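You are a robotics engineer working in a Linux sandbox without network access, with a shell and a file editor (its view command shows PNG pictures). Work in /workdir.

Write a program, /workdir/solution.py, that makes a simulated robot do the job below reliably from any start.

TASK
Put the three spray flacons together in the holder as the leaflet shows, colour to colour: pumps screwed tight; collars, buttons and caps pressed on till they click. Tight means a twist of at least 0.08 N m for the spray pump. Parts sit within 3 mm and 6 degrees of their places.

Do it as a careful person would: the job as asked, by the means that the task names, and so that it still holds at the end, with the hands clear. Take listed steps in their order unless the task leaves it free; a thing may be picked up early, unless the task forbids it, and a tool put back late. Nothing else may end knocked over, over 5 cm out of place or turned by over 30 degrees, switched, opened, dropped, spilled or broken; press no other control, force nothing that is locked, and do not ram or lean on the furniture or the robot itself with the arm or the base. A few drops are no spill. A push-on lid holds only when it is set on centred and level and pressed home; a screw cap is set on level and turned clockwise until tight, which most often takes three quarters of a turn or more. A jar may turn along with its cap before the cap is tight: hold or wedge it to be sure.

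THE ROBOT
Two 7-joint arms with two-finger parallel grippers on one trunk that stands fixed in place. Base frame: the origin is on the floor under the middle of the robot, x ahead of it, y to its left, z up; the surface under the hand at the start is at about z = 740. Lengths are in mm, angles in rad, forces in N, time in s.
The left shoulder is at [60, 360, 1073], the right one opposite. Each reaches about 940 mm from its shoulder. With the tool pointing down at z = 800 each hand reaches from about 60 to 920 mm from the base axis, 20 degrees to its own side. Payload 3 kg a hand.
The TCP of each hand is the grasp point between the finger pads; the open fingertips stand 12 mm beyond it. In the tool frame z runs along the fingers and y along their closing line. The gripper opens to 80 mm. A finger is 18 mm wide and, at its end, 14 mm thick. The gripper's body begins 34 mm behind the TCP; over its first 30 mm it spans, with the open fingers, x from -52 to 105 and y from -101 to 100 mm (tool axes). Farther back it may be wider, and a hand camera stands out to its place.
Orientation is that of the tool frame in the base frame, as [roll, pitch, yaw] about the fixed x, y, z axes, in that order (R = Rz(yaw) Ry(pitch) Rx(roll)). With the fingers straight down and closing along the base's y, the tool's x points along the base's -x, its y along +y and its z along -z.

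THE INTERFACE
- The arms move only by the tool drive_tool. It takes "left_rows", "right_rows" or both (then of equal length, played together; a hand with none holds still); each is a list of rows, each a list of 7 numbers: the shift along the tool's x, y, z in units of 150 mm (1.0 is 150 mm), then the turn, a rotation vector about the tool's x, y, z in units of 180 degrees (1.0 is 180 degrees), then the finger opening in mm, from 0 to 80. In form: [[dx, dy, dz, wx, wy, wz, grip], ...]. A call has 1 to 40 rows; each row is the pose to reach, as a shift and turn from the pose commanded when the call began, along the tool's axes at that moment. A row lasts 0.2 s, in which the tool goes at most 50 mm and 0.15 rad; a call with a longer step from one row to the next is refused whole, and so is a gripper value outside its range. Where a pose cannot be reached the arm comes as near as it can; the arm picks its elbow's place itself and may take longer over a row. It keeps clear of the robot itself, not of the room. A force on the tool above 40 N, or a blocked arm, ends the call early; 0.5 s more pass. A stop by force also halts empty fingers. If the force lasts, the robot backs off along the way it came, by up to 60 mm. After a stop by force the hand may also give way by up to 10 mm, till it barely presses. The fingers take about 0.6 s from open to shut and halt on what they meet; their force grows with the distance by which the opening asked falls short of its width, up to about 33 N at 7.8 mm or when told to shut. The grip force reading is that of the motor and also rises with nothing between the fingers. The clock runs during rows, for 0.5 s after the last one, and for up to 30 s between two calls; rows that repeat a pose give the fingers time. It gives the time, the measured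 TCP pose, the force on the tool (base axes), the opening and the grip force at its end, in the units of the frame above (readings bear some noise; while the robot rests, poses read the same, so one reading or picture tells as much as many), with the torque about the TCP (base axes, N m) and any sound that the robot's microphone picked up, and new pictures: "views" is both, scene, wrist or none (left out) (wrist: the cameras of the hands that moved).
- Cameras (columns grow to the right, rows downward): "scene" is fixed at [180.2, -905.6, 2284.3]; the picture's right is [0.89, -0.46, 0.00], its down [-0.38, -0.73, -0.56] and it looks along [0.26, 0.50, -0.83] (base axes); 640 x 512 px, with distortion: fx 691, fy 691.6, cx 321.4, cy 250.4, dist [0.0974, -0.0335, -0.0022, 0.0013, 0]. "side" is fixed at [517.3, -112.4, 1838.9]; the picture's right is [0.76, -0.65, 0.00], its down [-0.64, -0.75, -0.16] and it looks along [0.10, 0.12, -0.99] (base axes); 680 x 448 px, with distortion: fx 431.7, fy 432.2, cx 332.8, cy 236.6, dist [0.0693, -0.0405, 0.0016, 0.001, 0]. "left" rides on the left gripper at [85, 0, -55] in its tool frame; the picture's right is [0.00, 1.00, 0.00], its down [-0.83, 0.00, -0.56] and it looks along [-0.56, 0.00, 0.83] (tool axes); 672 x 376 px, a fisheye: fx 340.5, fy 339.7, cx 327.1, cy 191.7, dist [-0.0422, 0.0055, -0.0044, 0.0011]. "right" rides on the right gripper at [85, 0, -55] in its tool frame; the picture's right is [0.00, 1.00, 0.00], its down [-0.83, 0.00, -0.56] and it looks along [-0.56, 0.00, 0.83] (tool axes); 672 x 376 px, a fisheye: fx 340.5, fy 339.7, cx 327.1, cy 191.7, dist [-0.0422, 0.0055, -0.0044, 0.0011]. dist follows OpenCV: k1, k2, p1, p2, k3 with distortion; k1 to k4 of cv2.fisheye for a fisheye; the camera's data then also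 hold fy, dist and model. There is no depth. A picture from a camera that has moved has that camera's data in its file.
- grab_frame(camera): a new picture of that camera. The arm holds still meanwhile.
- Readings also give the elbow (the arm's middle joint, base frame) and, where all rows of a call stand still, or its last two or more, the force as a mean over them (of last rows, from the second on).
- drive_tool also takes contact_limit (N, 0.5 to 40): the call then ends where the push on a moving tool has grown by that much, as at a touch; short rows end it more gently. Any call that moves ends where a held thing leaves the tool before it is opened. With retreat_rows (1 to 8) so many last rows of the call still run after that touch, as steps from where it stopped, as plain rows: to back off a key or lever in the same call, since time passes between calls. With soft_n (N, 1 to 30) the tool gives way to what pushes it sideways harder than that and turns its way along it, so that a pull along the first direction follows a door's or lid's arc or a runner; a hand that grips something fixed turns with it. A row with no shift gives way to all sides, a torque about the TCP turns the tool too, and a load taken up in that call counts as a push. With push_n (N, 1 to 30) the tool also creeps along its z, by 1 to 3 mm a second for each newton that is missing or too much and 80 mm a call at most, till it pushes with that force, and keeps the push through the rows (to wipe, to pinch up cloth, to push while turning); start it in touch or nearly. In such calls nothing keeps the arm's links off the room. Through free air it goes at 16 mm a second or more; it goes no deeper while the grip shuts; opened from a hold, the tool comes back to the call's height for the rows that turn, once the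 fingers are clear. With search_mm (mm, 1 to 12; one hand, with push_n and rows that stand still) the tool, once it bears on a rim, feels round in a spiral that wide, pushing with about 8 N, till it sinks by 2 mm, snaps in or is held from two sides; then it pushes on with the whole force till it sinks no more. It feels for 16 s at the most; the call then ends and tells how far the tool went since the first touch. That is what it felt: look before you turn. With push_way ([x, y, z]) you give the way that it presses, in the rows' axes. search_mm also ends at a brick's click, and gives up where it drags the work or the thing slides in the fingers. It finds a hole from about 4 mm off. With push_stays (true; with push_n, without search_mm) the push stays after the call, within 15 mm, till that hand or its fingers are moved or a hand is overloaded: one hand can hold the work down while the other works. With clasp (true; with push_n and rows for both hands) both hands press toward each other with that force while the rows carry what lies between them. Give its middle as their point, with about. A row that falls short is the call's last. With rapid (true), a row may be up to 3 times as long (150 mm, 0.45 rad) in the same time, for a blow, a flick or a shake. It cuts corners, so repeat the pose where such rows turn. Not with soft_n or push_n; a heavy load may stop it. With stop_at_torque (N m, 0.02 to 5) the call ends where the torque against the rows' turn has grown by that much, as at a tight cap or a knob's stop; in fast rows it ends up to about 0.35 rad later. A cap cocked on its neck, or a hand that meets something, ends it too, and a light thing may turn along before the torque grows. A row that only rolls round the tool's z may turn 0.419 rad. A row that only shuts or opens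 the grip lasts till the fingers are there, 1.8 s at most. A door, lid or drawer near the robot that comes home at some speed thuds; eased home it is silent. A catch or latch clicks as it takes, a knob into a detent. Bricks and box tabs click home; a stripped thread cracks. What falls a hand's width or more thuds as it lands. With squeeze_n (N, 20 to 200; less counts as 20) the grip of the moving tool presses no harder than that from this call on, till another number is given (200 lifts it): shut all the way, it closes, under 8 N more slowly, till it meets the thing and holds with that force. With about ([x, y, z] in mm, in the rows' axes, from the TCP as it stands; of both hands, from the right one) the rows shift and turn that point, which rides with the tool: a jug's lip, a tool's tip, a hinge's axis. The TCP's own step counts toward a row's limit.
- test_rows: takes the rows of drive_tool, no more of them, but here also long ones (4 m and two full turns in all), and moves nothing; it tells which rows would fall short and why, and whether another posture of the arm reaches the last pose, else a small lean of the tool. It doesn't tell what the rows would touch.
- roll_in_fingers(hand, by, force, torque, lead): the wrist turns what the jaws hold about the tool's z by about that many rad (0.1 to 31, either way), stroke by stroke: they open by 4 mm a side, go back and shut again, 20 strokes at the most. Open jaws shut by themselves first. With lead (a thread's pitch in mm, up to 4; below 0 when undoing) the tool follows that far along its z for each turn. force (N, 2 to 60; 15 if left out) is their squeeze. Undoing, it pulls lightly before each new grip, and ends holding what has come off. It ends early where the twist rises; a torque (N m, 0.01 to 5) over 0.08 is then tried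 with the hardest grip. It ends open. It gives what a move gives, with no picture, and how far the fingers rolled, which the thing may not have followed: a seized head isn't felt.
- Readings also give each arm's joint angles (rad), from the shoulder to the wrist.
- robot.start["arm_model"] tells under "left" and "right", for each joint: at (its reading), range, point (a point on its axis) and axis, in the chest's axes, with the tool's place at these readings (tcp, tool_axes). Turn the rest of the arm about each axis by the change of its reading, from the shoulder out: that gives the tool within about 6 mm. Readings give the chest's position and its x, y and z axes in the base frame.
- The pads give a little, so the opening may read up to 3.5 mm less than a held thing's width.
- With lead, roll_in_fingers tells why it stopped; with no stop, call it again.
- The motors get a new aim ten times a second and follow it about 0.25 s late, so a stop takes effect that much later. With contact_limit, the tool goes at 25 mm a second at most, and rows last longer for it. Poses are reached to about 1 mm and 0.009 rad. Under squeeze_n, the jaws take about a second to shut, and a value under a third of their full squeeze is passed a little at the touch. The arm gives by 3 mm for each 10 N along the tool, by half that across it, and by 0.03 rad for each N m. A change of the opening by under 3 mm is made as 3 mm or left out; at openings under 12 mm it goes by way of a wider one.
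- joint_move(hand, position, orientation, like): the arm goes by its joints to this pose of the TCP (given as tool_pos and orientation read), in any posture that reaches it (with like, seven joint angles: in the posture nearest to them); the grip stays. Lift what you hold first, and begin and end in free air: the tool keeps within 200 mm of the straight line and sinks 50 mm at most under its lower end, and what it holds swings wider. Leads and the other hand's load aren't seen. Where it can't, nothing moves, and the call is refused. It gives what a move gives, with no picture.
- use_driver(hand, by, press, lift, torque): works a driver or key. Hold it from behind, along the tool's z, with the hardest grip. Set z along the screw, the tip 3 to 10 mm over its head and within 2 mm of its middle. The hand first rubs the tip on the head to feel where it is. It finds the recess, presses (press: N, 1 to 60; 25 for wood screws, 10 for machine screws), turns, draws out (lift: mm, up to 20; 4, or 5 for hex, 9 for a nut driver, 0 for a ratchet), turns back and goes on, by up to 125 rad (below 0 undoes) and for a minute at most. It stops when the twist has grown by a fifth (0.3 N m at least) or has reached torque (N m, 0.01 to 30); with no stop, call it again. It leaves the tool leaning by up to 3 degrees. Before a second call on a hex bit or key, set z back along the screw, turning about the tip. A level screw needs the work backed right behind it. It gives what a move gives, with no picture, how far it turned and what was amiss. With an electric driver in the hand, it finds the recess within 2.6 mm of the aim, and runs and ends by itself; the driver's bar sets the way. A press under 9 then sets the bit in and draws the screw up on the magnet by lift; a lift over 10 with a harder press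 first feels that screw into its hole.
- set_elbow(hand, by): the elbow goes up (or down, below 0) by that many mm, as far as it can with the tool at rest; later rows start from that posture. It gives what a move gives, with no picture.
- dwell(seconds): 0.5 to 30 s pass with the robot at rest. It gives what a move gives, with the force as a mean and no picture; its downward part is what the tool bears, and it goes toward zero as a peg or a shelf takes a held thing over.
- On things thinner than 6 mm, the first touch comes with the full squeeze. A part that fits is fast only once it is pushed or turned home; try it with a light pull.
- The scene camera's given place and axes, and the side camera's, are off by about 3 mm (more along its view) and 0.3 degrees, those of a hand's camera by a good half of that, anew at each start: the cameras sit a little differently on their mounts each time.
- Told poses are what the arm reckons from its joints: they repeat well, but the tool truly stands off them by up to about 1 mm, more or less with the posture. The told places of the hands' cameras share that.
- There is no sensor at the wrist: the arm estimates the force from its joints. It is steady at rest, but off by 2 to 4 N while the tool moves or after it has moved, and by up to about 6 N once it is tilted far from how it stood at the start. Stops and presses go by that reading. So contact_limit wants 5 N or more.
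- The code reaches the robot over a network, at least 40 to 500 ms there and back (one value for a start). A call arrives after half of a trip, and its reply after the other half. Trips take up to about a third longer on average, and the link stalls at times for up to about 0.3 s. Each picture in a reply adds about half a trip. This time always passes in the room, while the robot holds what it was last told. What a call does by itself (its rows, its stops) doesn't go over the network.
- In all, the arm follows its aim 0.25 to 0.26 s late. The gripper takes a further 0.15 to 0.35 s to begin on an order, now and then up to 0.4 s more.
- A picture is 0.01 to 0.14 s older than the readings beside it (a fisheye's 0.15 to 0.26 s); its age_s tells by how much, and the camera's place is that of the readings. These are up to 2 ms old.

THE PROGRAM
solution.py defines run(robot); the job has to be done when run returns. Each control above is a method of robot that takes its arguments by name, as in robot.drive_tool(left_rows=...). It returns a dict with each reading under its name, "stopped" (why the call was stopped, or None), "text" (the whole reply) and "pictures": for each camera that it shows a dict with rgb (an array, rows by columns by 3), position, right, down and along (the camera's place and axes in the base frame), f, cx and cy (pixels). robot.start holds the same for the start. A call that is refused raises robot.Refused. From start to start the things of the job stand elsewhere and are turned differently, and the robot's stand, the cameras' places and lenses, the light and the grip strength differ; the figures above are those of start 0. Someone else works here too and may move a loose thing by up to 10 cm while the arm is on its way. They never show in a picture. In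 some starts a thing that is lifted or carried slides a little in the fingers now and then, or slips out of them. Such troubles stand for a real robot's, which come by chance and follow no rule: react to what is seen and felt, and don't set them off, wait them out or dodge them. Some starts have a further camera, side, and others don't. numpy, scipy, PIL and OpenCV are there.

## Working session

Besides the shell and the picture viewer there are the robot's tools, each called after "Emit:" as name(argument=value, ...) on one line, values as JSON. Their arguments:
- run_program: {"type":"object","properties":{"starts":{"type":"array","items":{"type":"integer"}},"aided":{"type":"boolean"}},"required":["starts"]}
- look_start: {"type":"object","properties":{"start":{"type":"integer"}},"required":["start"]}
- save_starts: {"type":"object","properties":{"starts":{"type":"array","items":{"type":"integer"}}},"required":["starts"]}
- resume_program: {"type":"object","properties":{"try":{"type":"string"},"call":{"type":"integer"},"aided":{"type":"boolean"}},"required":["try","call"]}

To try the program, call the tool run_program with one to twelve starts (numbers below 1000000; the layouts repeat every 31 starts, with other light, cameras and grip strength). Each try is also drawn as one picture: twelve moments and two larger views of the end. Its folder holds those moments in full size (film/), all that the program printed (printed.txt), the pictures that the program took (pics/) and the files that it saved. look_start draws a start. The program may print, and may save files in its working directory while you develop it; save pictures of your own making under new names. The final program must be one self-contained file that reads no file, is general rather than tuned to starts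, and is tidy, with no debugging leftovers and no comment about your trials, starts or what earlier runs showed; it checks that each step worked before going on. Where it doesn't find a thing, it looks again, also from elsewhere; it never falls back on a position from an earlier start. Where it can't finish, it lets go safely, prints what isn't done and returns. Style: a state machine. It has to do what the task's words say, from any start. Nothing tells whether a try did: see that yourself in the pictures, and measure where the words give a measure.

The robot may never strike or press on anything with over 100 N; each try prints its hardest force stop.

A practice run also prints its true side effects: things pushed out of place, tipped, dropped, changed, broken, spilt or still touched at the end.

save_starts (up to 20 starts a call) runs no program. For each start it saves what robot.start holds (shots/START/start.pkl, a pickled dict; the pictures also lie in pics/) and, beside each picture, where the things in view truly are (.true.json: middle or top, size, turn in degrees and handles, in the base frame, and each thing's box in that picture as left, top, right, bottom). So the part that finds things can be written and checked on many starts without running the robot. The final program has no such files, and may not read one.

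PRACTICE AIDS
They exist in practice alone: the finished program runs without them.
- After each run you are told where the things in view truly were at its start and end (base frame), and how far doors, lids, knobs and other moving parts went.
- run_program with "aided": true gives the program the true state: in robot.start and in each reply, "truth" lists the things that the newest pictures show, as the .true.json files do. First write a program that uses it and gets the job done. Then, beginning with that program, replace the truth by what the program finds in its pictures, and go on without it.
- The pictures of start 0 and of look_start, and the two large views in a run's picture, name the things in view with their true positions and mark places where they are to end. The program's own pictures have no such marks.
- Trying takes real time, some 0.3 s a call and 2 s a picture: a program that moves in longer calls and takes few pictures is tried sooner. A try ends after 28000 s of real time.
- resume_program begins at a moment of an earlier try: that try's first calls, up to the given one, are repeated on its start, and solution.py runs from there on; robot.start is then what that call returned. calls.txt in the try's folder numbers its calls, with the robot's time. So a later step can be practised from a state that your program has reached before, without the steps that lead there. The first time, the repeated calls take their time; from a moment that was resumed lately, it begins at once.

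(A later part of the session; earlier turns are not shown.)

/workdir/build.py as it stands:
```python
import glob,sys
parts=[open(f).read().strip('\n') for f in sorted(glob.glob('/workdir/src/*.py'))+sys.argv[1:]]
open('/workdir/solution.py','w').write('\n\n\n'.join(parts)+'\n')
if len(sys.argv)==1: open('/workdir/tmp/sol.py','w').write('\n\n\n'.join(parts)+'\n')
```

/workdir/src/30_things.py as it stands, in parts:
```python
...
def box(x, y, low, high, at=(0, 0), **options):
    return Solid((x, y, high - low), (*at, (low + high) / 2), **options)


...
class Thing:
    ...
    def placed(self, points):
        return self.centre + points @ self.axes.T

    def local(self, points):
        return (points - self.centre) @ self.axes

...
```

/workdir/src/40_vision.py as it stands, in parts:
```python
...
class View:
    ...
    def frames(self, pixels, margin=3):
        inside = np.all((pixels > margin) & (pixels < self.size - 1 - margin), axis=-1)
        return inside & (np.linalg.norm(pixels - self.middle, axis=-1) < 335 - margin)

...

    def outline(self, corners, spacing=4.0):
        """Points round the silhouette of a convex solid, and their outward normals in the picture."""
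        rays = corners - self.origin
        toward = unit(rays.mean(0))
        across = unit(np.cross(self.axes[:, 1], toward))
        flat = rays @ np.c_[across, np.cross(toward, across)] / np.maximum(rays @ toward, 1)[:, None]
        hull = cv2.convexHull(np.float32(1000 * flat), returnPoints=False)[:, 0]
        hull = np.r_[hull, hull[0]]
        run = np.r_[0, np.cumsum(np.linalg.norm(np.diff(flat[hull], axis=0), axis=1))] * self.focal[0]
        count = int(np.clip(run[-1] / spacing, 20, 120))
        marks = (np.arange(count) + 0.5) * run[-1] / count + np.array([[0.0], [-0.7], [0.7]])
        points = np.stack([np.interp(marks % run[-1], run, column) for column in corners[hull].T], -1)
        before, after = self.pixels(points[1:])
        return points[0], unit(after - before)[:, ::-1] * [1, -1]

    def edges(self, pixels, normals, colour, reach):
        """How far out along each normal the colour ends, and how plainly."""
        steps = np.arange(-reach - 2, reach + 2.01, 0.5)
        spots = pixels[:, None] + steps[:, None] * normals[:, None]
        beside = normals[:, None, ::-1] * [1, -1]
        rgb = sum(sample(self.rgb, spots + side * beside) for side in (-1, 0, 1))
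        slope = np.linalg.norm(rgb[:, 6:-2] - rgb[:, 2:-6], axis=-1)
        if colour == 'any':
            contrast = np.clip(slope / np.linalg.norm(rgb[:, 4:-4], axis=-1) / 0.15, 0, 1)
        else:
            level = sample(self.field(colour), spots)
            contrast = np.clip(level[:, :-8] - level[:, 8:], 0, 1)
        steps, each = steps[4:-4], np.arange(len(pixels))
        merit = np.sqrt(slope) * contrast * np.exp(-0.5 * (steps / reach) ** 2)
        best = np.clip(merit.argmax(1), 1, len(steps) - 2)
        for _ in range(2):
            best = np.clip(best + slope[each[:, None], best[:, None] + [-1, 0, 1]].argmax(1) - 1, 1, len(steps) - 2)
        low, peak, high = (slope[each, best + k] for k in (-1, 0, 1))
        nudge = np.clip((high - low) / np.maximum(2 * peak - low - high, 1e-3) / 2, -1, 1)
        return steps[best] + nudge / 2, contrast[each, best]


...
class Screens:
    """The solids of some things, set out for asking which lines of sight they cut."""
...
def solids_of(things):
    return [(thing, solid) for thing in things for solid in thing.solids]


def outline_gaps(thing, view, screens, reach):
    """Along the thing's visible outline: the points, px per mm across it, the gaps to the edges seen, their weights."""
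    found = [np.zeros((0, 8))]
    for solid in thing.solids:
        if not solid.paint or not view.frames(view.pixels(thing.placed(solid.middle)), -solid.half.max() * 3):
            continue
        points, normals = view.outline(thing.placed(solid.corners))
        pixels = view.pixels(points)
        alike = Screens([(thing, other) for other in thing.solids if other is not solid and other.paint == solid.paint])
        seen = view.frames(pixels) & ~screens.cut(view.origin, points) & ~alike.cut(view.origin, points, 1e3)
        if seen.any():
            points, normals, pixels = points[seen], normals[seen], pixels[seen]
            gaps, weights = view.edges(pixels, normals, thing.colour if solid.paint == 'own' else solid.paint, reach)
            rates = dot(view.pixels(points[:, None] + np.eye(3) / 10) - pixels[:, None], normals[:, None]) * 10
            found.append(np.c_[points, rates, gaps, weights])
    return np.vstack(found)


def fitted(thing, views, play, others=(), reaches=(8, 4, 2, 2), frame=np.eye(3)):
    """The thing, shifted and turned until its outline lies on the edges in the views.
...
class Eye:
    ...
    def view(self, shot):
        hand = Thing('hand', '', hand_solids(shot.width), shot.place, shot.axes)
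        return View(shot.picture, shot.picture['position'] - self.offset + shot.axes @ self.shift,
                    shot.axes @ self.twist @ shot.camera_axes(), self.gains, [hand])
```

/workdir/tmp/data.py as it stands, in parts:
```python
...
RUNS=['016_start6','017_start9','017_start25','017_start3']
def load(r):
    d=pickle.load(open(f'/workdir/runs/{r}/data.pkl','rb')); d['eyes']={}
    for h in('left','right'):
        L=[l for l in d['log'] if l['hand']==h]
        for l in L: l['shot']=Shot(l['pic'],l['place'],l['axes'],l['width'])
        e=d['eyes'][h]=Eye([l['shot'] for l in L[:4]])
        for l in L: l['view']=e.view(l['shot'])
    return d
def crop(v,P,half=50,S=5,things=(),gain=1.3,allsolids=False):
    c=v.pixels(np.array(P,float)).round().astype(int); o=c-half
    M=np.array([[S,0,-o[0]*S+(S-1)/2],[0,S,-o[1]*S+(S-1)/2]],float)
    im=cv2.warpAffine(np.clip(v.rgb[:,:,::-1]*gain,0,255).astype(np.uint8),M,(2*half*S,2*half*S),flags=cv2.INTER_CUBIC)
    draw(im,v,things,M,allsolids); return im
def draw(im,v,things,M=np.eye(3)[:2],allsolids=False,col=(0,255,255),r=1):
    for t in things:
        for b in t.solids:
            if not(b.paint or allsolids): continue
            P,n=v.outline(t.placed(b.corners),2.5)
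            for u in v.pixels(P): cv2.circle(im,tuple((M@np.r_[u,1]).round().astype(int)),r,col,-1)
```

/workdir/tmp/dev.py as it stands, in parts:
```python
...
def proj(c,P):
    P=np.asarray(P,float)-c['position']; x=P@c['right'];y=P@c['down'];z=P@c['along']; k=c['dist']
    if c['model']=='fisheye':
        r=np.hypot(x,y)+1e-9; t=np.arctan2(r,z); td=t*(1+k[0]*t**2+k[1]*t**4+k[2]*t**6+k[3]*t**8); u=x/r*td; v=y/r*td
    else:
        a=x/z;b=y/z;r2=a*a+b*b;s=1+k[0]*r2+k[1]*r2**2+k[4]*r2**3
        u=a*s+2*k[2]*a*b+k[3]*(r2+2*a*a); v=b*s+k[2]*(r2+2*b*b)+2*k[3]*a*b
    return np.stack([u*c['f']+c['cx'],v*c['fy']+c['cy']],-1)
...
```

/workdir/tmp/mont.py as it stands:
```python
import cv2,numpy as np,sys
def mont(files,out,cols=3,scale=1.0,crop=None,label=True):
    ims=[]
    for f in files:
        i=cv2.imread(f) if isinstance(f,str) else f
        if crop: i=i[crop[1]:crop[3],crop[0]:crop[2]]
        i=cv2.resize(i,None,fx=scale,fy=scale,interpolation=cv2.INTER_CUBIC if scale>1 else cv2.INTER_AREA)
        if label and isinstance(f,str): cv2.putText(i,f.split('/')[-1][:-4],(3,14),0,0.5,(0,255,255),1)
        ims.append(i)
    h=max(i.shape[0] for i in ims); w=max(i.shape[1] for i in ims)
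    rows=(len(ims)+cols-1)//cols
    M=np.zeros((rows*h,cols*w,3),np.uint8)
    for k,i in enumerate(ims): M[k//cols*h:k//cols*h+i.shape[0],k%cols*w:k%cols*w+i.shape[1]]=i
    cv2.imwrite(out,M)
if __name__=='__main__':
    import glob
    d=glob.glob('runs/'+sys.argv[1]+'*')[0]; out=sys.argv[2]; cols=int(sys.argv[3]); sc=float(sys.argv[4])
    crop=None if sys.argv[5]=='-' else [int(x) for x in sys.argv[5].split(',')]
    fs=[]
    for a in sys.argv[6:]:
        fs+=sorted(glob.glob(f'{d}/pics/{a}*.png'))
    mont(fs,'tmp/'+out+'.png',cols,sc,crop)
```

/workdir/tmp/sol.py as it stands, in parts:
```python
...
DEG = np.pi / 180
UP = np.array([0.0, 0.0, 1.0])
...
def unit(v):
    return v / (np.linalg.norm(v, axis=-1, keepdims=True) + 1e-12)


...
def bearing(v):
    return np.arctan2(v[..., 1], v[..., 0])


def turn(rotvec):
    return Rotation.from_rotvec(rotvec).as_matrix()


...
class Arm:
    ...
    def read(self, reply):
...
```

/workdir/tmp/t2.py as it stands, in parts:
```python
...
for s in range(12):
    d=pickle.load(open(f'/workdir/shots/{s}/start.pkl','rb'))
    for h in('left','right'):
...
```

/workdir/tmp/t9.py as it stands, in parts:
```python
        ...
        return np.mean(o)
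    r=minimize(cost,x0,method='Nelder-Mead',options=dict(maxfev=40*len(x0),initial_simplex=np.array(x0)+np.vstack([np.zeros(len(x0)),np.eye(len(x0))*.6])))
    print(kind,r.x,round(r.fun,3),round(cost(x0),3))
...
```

View /workdir/tmp/a.png

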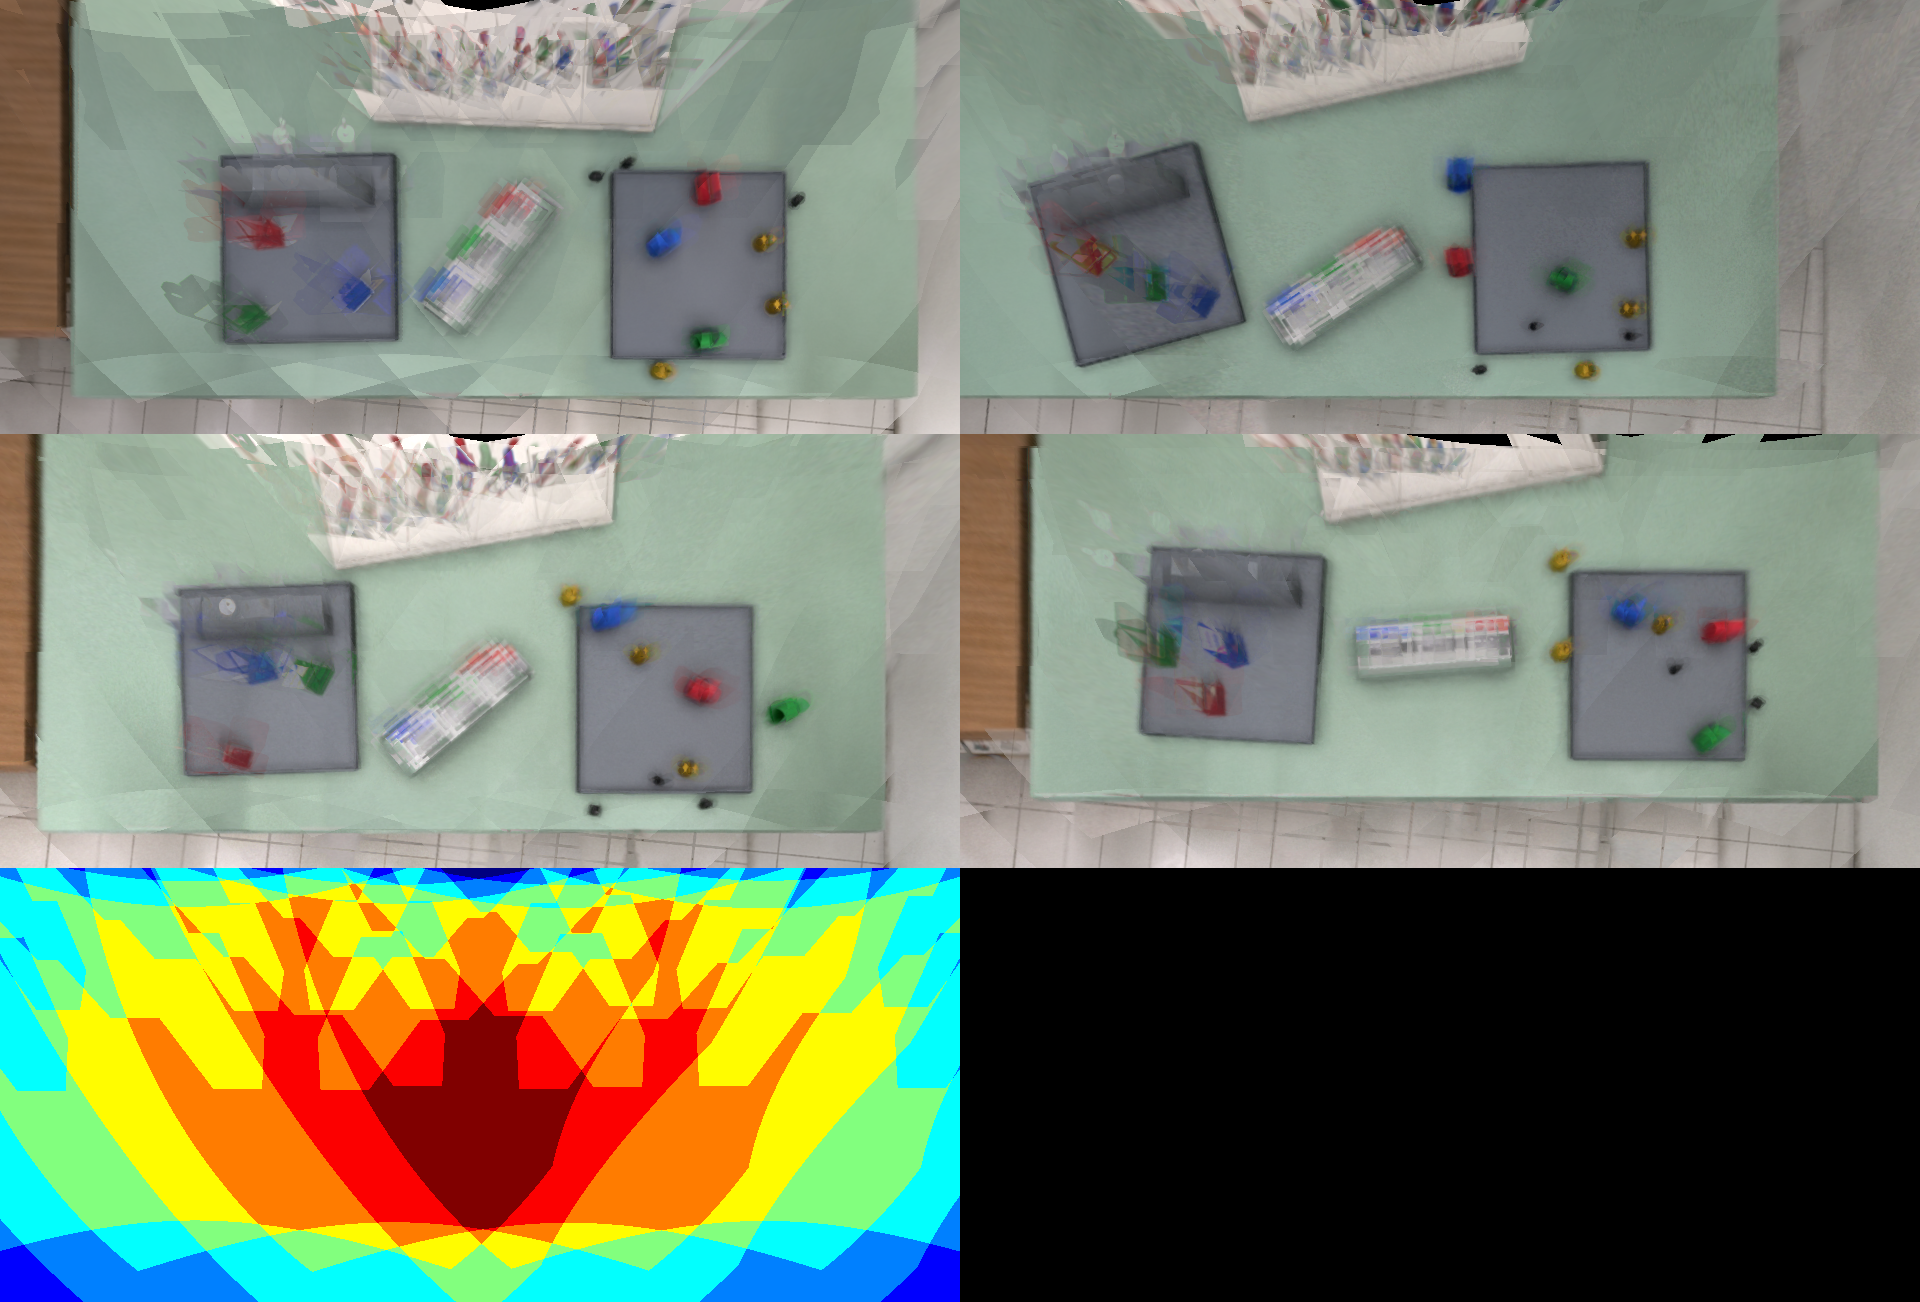

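```bash
cd /workdir; cat > tmp/t12.py <<'E'
from data import *
from scipy.optimize import minimize
D=[load(r) for r in RUNS]
def w(u,v): return np.array([1100-v*1.5,720-u*1.5])
TR=[[(310,248,1),(699,265,0)],[(178,254,15),(601,258,1)],[(268,245,2),(665,265,0)],[(274,211,-3),(699,232,0)]]
C=[]
mk=lambda x:[box(x[0],x[1],0,x[2],paint='own')]
for d,T in zip(D,TR):
    for (u,v,a),h in zip(T,('left','right')):
        V=[l['view'] for l in d['log'] if l['hand']==h and l['tag']!='holder']
        t=fitted(Thing('tray','grey',mk([280,262,10]),np.r_[w(u,v),740],turn(UP*a*DEG)),V,[5,5,0,0,0,.1]); C.append((t,V))
def cost(x):
    o=[]
    for t,V in C:
        t=replace(t,solids=mk(x)); g=np.vstack([outline_gaps(t,v,Screens(solids_of(v.screens)),3) for v in V]); o.append(np.average(np.log(1+(g[:,6]/.7)**2),weights=g[:,7]+1e-6))
    return np.mean(o)
x0=np.array([280,262,10.])
r=minimize(cost,x0,method='Nelder-Mead',options=dict(maxfev=50,initial_simplex=x0+np.vstack([np.zeros(3),np.eye(3)*1.5]))); print(r.x,r.fun)
ims=[]
for k,(t,V) in enumerate(C):
    t=fitted(replace(t,solids=mk(r.x)),V,[5,5,1,0,0,.1]); print(t.centre,np.degrees(bearing(t.axes[:,0])).round(2),t.score.round(2))
    if k in(1,5):
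        v=V[4]; L,W,H=r.x
        t2=replace(t,solids=[box(L,W,H,H,paint='x'),box(L-8,W-8,H,H,paint='x'),box(L-8,W-8,6,6,paint='x'),box(L,W,0,0,paint='x')])
        P=t.placed(np.array([-L/2,W/2*.85,5])); ims.append(crop(v,P,60,5,[t2],1.8)); ims.append(crop(v,t.placed(np.array([-L/2,0,5])),60,5,[t2],1.8))
    if k in(0,4):
        d=D[k//2]; pm=np.array([t['centre'] for t in d['truth'] if 'pump' in t['name']],float); yaw=[t['yaw'] for t in d['truth'] if 'pump' in t['name']][0]*DEG
        print('pumps in tray',t.local(pm))
        rk=Thing('rack','',[box(190,36,6,66,paint='x'),box(190,36,66,66,paint='x')],np.r_[pm.mean(0)[:2],740],turn(UP*yaw))
        ims.append(crop(V[-2],rk.centre+UP*50,200,2,[rk],1.6)[100:700,100:700])
mont(ims,'tmp/a.png',3,1)
E
time OMP_NUM_THREADS=1 python3 tmp/t12.py
```

```text
[279.61 260.97   7.39] 1.0617884956447428
[727.9  256.04 740.38] 0.79 0.51
pumps in tray [[ 75.1   71.93  49.62]
 [ 75.13   1.93  49.62]
 [ 75.16 -68.08  49.62]]
[ 702.13 -325.65  741.17] -0.08 0.55
[719.26 455.17 740.54] 15.14 0.56
[ 712.64 -179.11  740.88] 1.35 0.53
[732.53 317.68 738.95] 1.89 0.44
pumps in tray [[ 75.85  70.86  51.05]
 [ 75.54   0.83  51.05]
 [ 75.24 -69.2   51.05]]
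[ 702.61 -274.73  741.05] -0.11 0.53
[782.84 312.21 740.46] -3.45 0.45
[ 752.55 -325.4   740.5 ] -0.34 0.46
real	0m14.743s
user	0m13.982s
sys	0m0.772s
```

View /workdir/tmp/a.png

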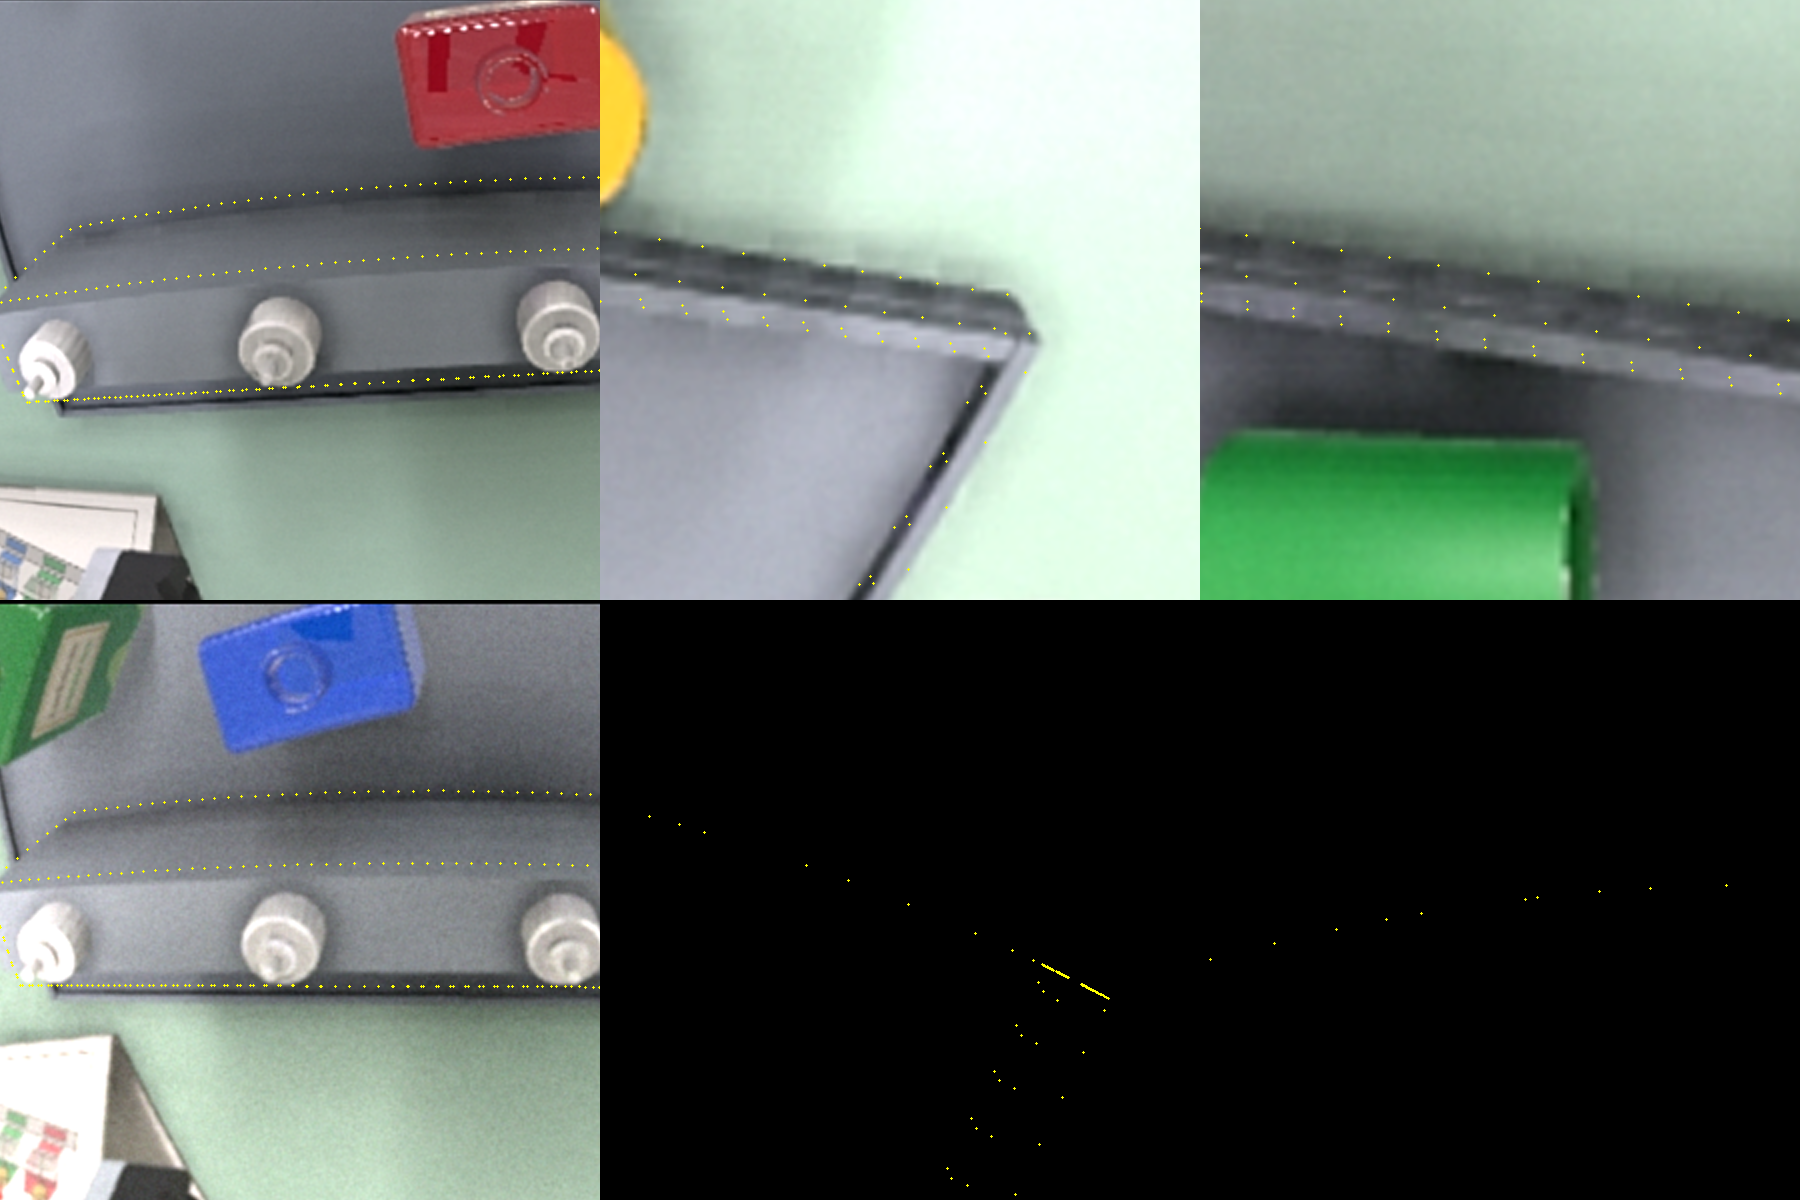

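```bash
cd /workdir; python3 - <<'E'
s=open('/workdir/src/40_vision.py').read()
a=s.index("    def outline("); b=s.index("    def edges(")
s=s[:a]+'''    def outline(self, thing, solid, spacing=4.0):
        """Points round the silhouette of one of a thing's solids, and their outward normals in the picture."""
        corners = thing.placed(solid.corners)
        nearest = solid.middle + np.clip(thing.local(self.origin) - solid.middle, -solid.half, solid.half)
        rays, toward = unit(corners - self.origin), unit(thing.placed(nearest) - self.origin)
        across = unit(np.cross(self.axes[:, 1], toward))
        flat = rays @ np.c_[across, np.cross(toward, across)] / np.maximum(rays @ toward, 1e-3)[:, None]
        hull = cv2.convexHull(np.float32(1000 * flat), returnPoints=False)[:, 0]
        hull = np.r_[hull, hull[0]]
        run = np.r_[0, np.cumsum(np.linalg.norm(np.diff(rays[hull], axis=0), axis=1))] * self.focal[0] + 1e-9
        count = int(np.clip(run[-1] / spacing, 20, 140))
        marks = (np.arange(count) + 0.5) * run[-1] / count + np.array([[0.0], [-0.7], [0.7]])
        points = np.stack([np.interp(marks % run[-1], run, column) for column in corners[hull].T], -1)
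        before, after = self.pixels(points[1:])
        return points[0], unit(after - before)[:, ::-1] * [1, -1]

'''+s[b:]
s=s.replace("""        if not solid.paint or not view.frames(view.pixels(thing.placed(solid.middle)), -solid.half.max() * 3):
            continue
        points, normals = view.outline(thing.placed(solid.corners))
        pixels = view.pixels(points)
""","""        if not solid.paint:
            continue
        points, normals = view.outline(thing, solid)
        pixels = view.pixels(points)
""")
open('/workdir/src/40_vision.py','w').write(s)
E
sed -i 's/v.outline(t.placed(b.corners),2.5)/v.outline(t,b,2.5)/' tmp/data.py; python3 build.py
cat > tmp/t13.py <<'E'
from data import *
from scipy.optimize import minimize
import dev
D=[load(r) for r in RUNS]
def w(u,v): return np.array([1100-v*1.5,720-u*1.5])
TR=[[(310,248,1),(699,265,0)],[(178,254,15),(601,258,1)],[(268,245,2),(665,265,0)],[(274,211,-3),(699,232,0)]]
C=[]
mk=lambda x:[box(x[0],x[1],0,x[2],paint='own')]
for d,T in zip(D,TR):
    for (u,v,a),h in zip(T,('left','right')):
        V=[l['view'] for l in d['log'] if l['hand']==h and l['tag']!='holder']
        t=fitted(Thing('tray','grey',mk([280,260,10]),np.r_[w(u,v),740],turn(UP*a*DEG)),V,[5,5,0,0,0,.1]); C.append((t,V))
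def cost(x):
    o=[]
    for t,V in C:
        t=replace(t,solids=mk(x)); g=np.vstack([outline_gaps(t,v,Screens(solids_of(v.screens)),3) for v in V]); o.append(np.average(np.log(1+(g[:,6]/.7)**2),weights=g[:,7]+1e-6))
    return np.mean(o)
x0=np.array([280,260,10.])
r=minimize(cost,x0,method='Nelder-Mead',options=dict(maxfev=50,initial_simplex=x0+np.vstack([np.zeros(3),np.eye(3)*1.5]))); print(r.x,r.fun,[t.score.round(2) for t,V in C])
ims=[]
for d,(a,b),s in zip(D,[((373,120),(655,130)),((288,122),(562,62)),((335,133),(612,87)),((368,88),(644,38))],(6,9,25,3)):
    a,b=w(*a),w(*b); yaw=bearing(a-b)-np.pi/2; V=[l['view'] for l in d['log'] if l['tag']=='survey']
    best=None
    for lean in(15,22,30):
        t=Thing('leaflet','white',[box(300,424,0,0,at=(150,0),paint='own')],np.r_[(a+b)/2,740],turn(UP*yaw)@turn([0,-(90-lean)*DEG,0]))
        t=fitted(t,V,[8,8,.5,0,.2,.1],frame=turn(UP*yaw),reaches=(12,8,4,3))
        if best is None or t.score>best.score: best=t
    t=best; print(t.centre,'yaw',np.degrees(bearing(t.axes[:,1]))-90,'lean',np.degrees(np.arccos(t.axes[2,0])),t.score)
    if s in(6,25):
        im=V[2].rgb[:,:,::-1].clip(0,255).astype(np.uint8).copy(); draw(im,V[2],[t]); ims.append(im)
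        for cam in('scene','side'):
            c=dev.load(f'shots/{s}','000_'+cam); im=c['rgb'][:,:,::-1].copy(); q=dev.proj(c,t.placed(np.array([[0,-212,0],[300,-212,0],[300,212,0],[0,212,0]])))
            cv2.polylines(im,[(q*16).astype(np.int32)],True,(0,0,255),1,cv2.LINE_AA,4); m=q.mean(0).astype(int); ims.append(cv2.resize(im[max(m[1]-80,0):m[1]+100,m[0]-150:m[0]+150],None,fx=2.2,fy=2.2))
mont(ims,'tmp/a.png',3,1)
E
time OMP_NUM_THREADS=1 python3 tmp/t13.py
```

```text
[279.67 260.33   8.76] 0.8391580167634669 [np.float64(0.51), np.float64(0.54), np.float64(0.55), np.float64(0.46), np.float64(0.39), np.float64(0.54), np.float64(0.43), np.float64(0.39)]
[915.11 -48.31 740.48] yaw -2.250461016203957 lean 27.243048097956976 0.7667440932955063Traceback (most recent call last):
  File "/workdir/tmp/t13.py", line 33, in <module>
    cv2.polylines(im,[(q*16).astype(np.int32)],True,(0,0,255),1,cv2.LINE_AA,4); m=q.mean(0).astype(int); ims.append(cv2.resize(im[max(m[1]-80,0):m[1]+100,m[0]-150:m[0]+150],None,fx=2.2,fy=2.2))
                                                                                                                    ~~~~~~~~~~^^^^^^^^^^^^^^^^^^^^^^^^^^^^^^^^^^^^^^^^^^^^^^^^^^^^^^^^^^^^^^^^^^
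cv2.error: OpenCV(4.12.0) /io/opencv/modules/imgproc/src/resize.cpp:4208: error: (-215:Assertion failed) !ssize.empty() in function 'resize'


real	0m14.528s
user	0m13.932s
sys	0m0.576s
```

View /workdir/tmp/a.png

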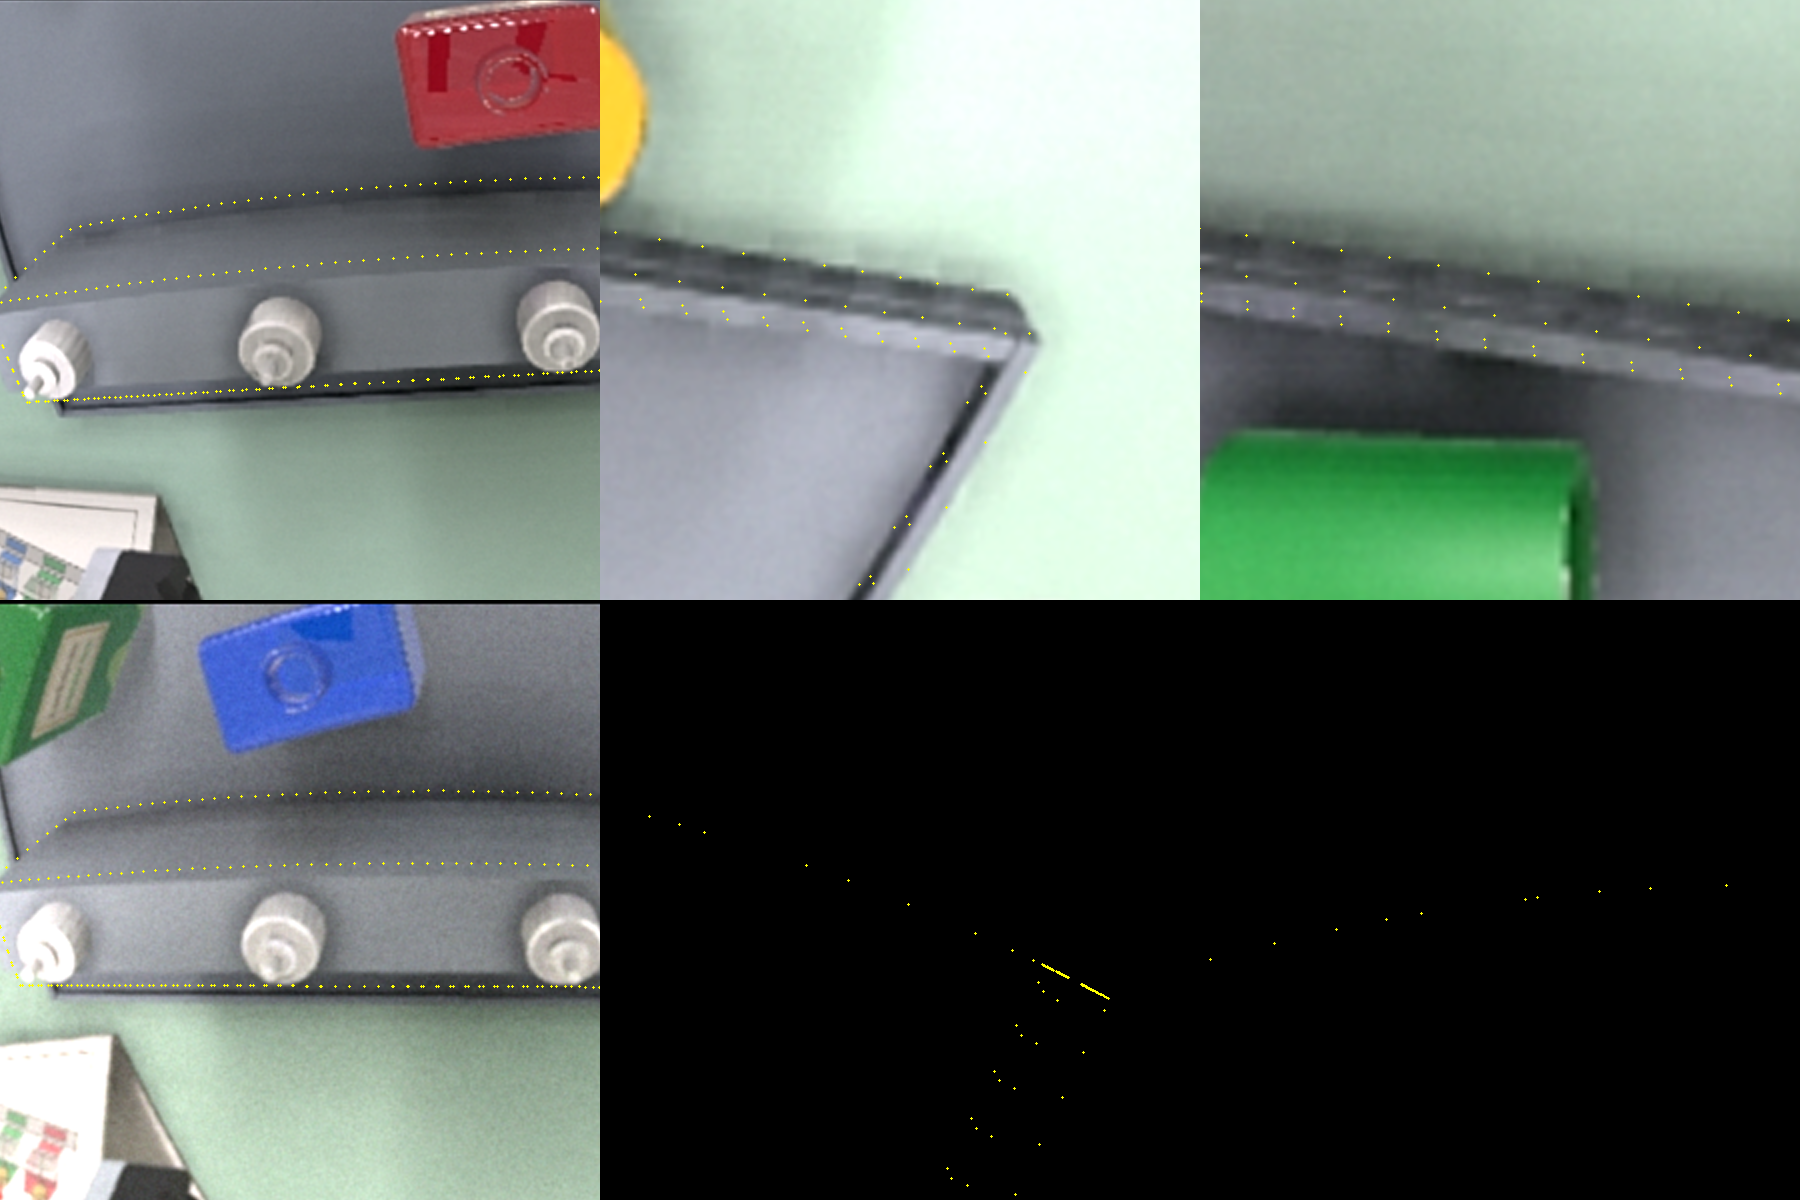

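```bash
cd /workdir; python3 - <<'E'
s=open('tmp/t13.py').read()
a=s.index("TR=["); b=s.index("ims=[]")
s=s[:a]+s[b:]
s=s.replace("ims.append(cv2.resize(im[max(m[1]-80,0):m[1]+100,m[0]-150:m[0]+150],None,fx=2.2,fy=2.2))","ims.append(cv2.resize(cv2.getRectSubPix(im,(300,170),tuple(map(float,m))),None,fx=2.2,fy=2.2))").replace("if s in(6,25)","if s in(6,)")
open('tmp/t13.py','w').write(s)
E
OMP_NUM_THREADS=1 python3 tmp/t13.py
```

```text
[915.11 -48.31 740.48] yaw -2.250461016203957 lean 27.243048097956976 0.7667440932955063
[967.59  82.16 740.5 ] yaw 12.34401350126305 lean 25.401074297923902 0.7812379392739233
[936.67   8.71 740.25] yaw 10.085305496202182 lean 26.505058909721885 0.6453349784087022
[1011.88  -35.44  740.3 ] yaw 10.344548296973073 lean 24.67143954161958 0.7955578590194042
```

View /workdir/tmp/a.png

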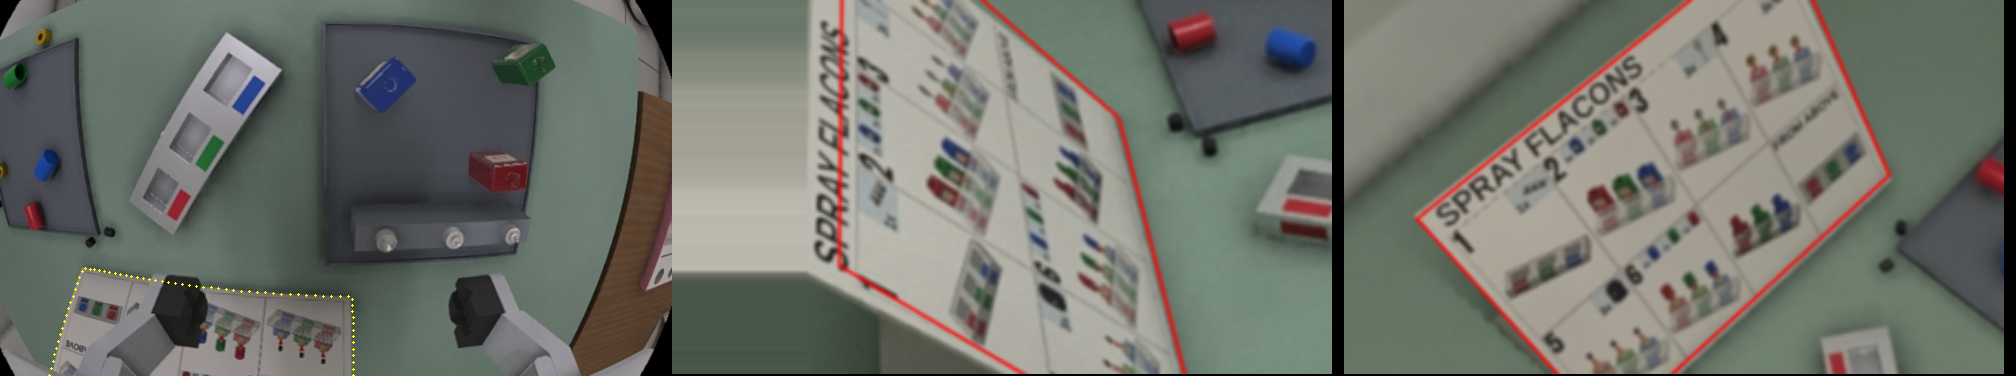

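```bash
cd /workdir
cat > tmp/t14.py <<'E'
import dev,cv2,numpy as np,glob
from mont import mont
from scipy.spatial.transform import Rotation
print(open(glob.glob('runs/004*/calls.txt')[0]).read().splitlines()[68:80]); print(open(glob.glob('runs/004*/printed.txt')[0]).read()[-700:])
mont(sorted(glob.glob('runs/004*/pics/07[46]_left.png')),'tmp/a.png',2,1.4)
E
python3 tmp/t14.py; tail -12 exp/e1.py
```

```text
[]
] t 66.9 right [716.7, -399.6, 821.3] [-3.14, 0.002, -2.094] F [-1.0, 0.2, -2.0] M [0.0, -0.25, -0.05] w 80.0 0.1 stop None
     ["right joints allow a turn about the tool's z of: [3.665, -3.142]"]
[ 716.3  -399.28  822.2 ]
[596, -376, 761] t 73.1 right [598.4, -382.8, 822.3] [-3.138, 0.0, 1.922] F [0.0, -0.2, 0.4] M [0.0, -0.03, 0.0] w 80.0 0.0 stop None
     ["right joints allow a turn about the tool's z of: [1.571, -5.585]"]
[ 598.26 -382.2   822.2 ]
[596, -376, 761] t 78.2 right [595.1, -369.8, 822.3] [-3.138, -0.002, -1.396] F [0.7, 0.9, -0.1] M [-0.07, -0.02, -0.05] w 80.0 0.1 stop None
     ["right joints allow a turn about the tool's z of: [4.538, -2.618]"]
[ 594.85 -369.5   822.2 ]

    view('right',[769,-252,753],120,-90,0)
    view('right',[713,-405,761],140,0,0)
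    view('right',[713,-405,761],140,60,0)
    view('right',[596,-376,761],140,-70,0)
    view('right',[596,-376,761],140,100,0)
    b.go('right',[596,-376,1000])
    b.go('right',[500,-100,900],ori())
    b.go('left',[500,150,1080],ori(-90*D,20*D))
    b.pic('left')
    b.go('right',[500,-100,900],ori(-90*D))
    b.pic('left')
    b.pic('scene'); b.pic('side')
```

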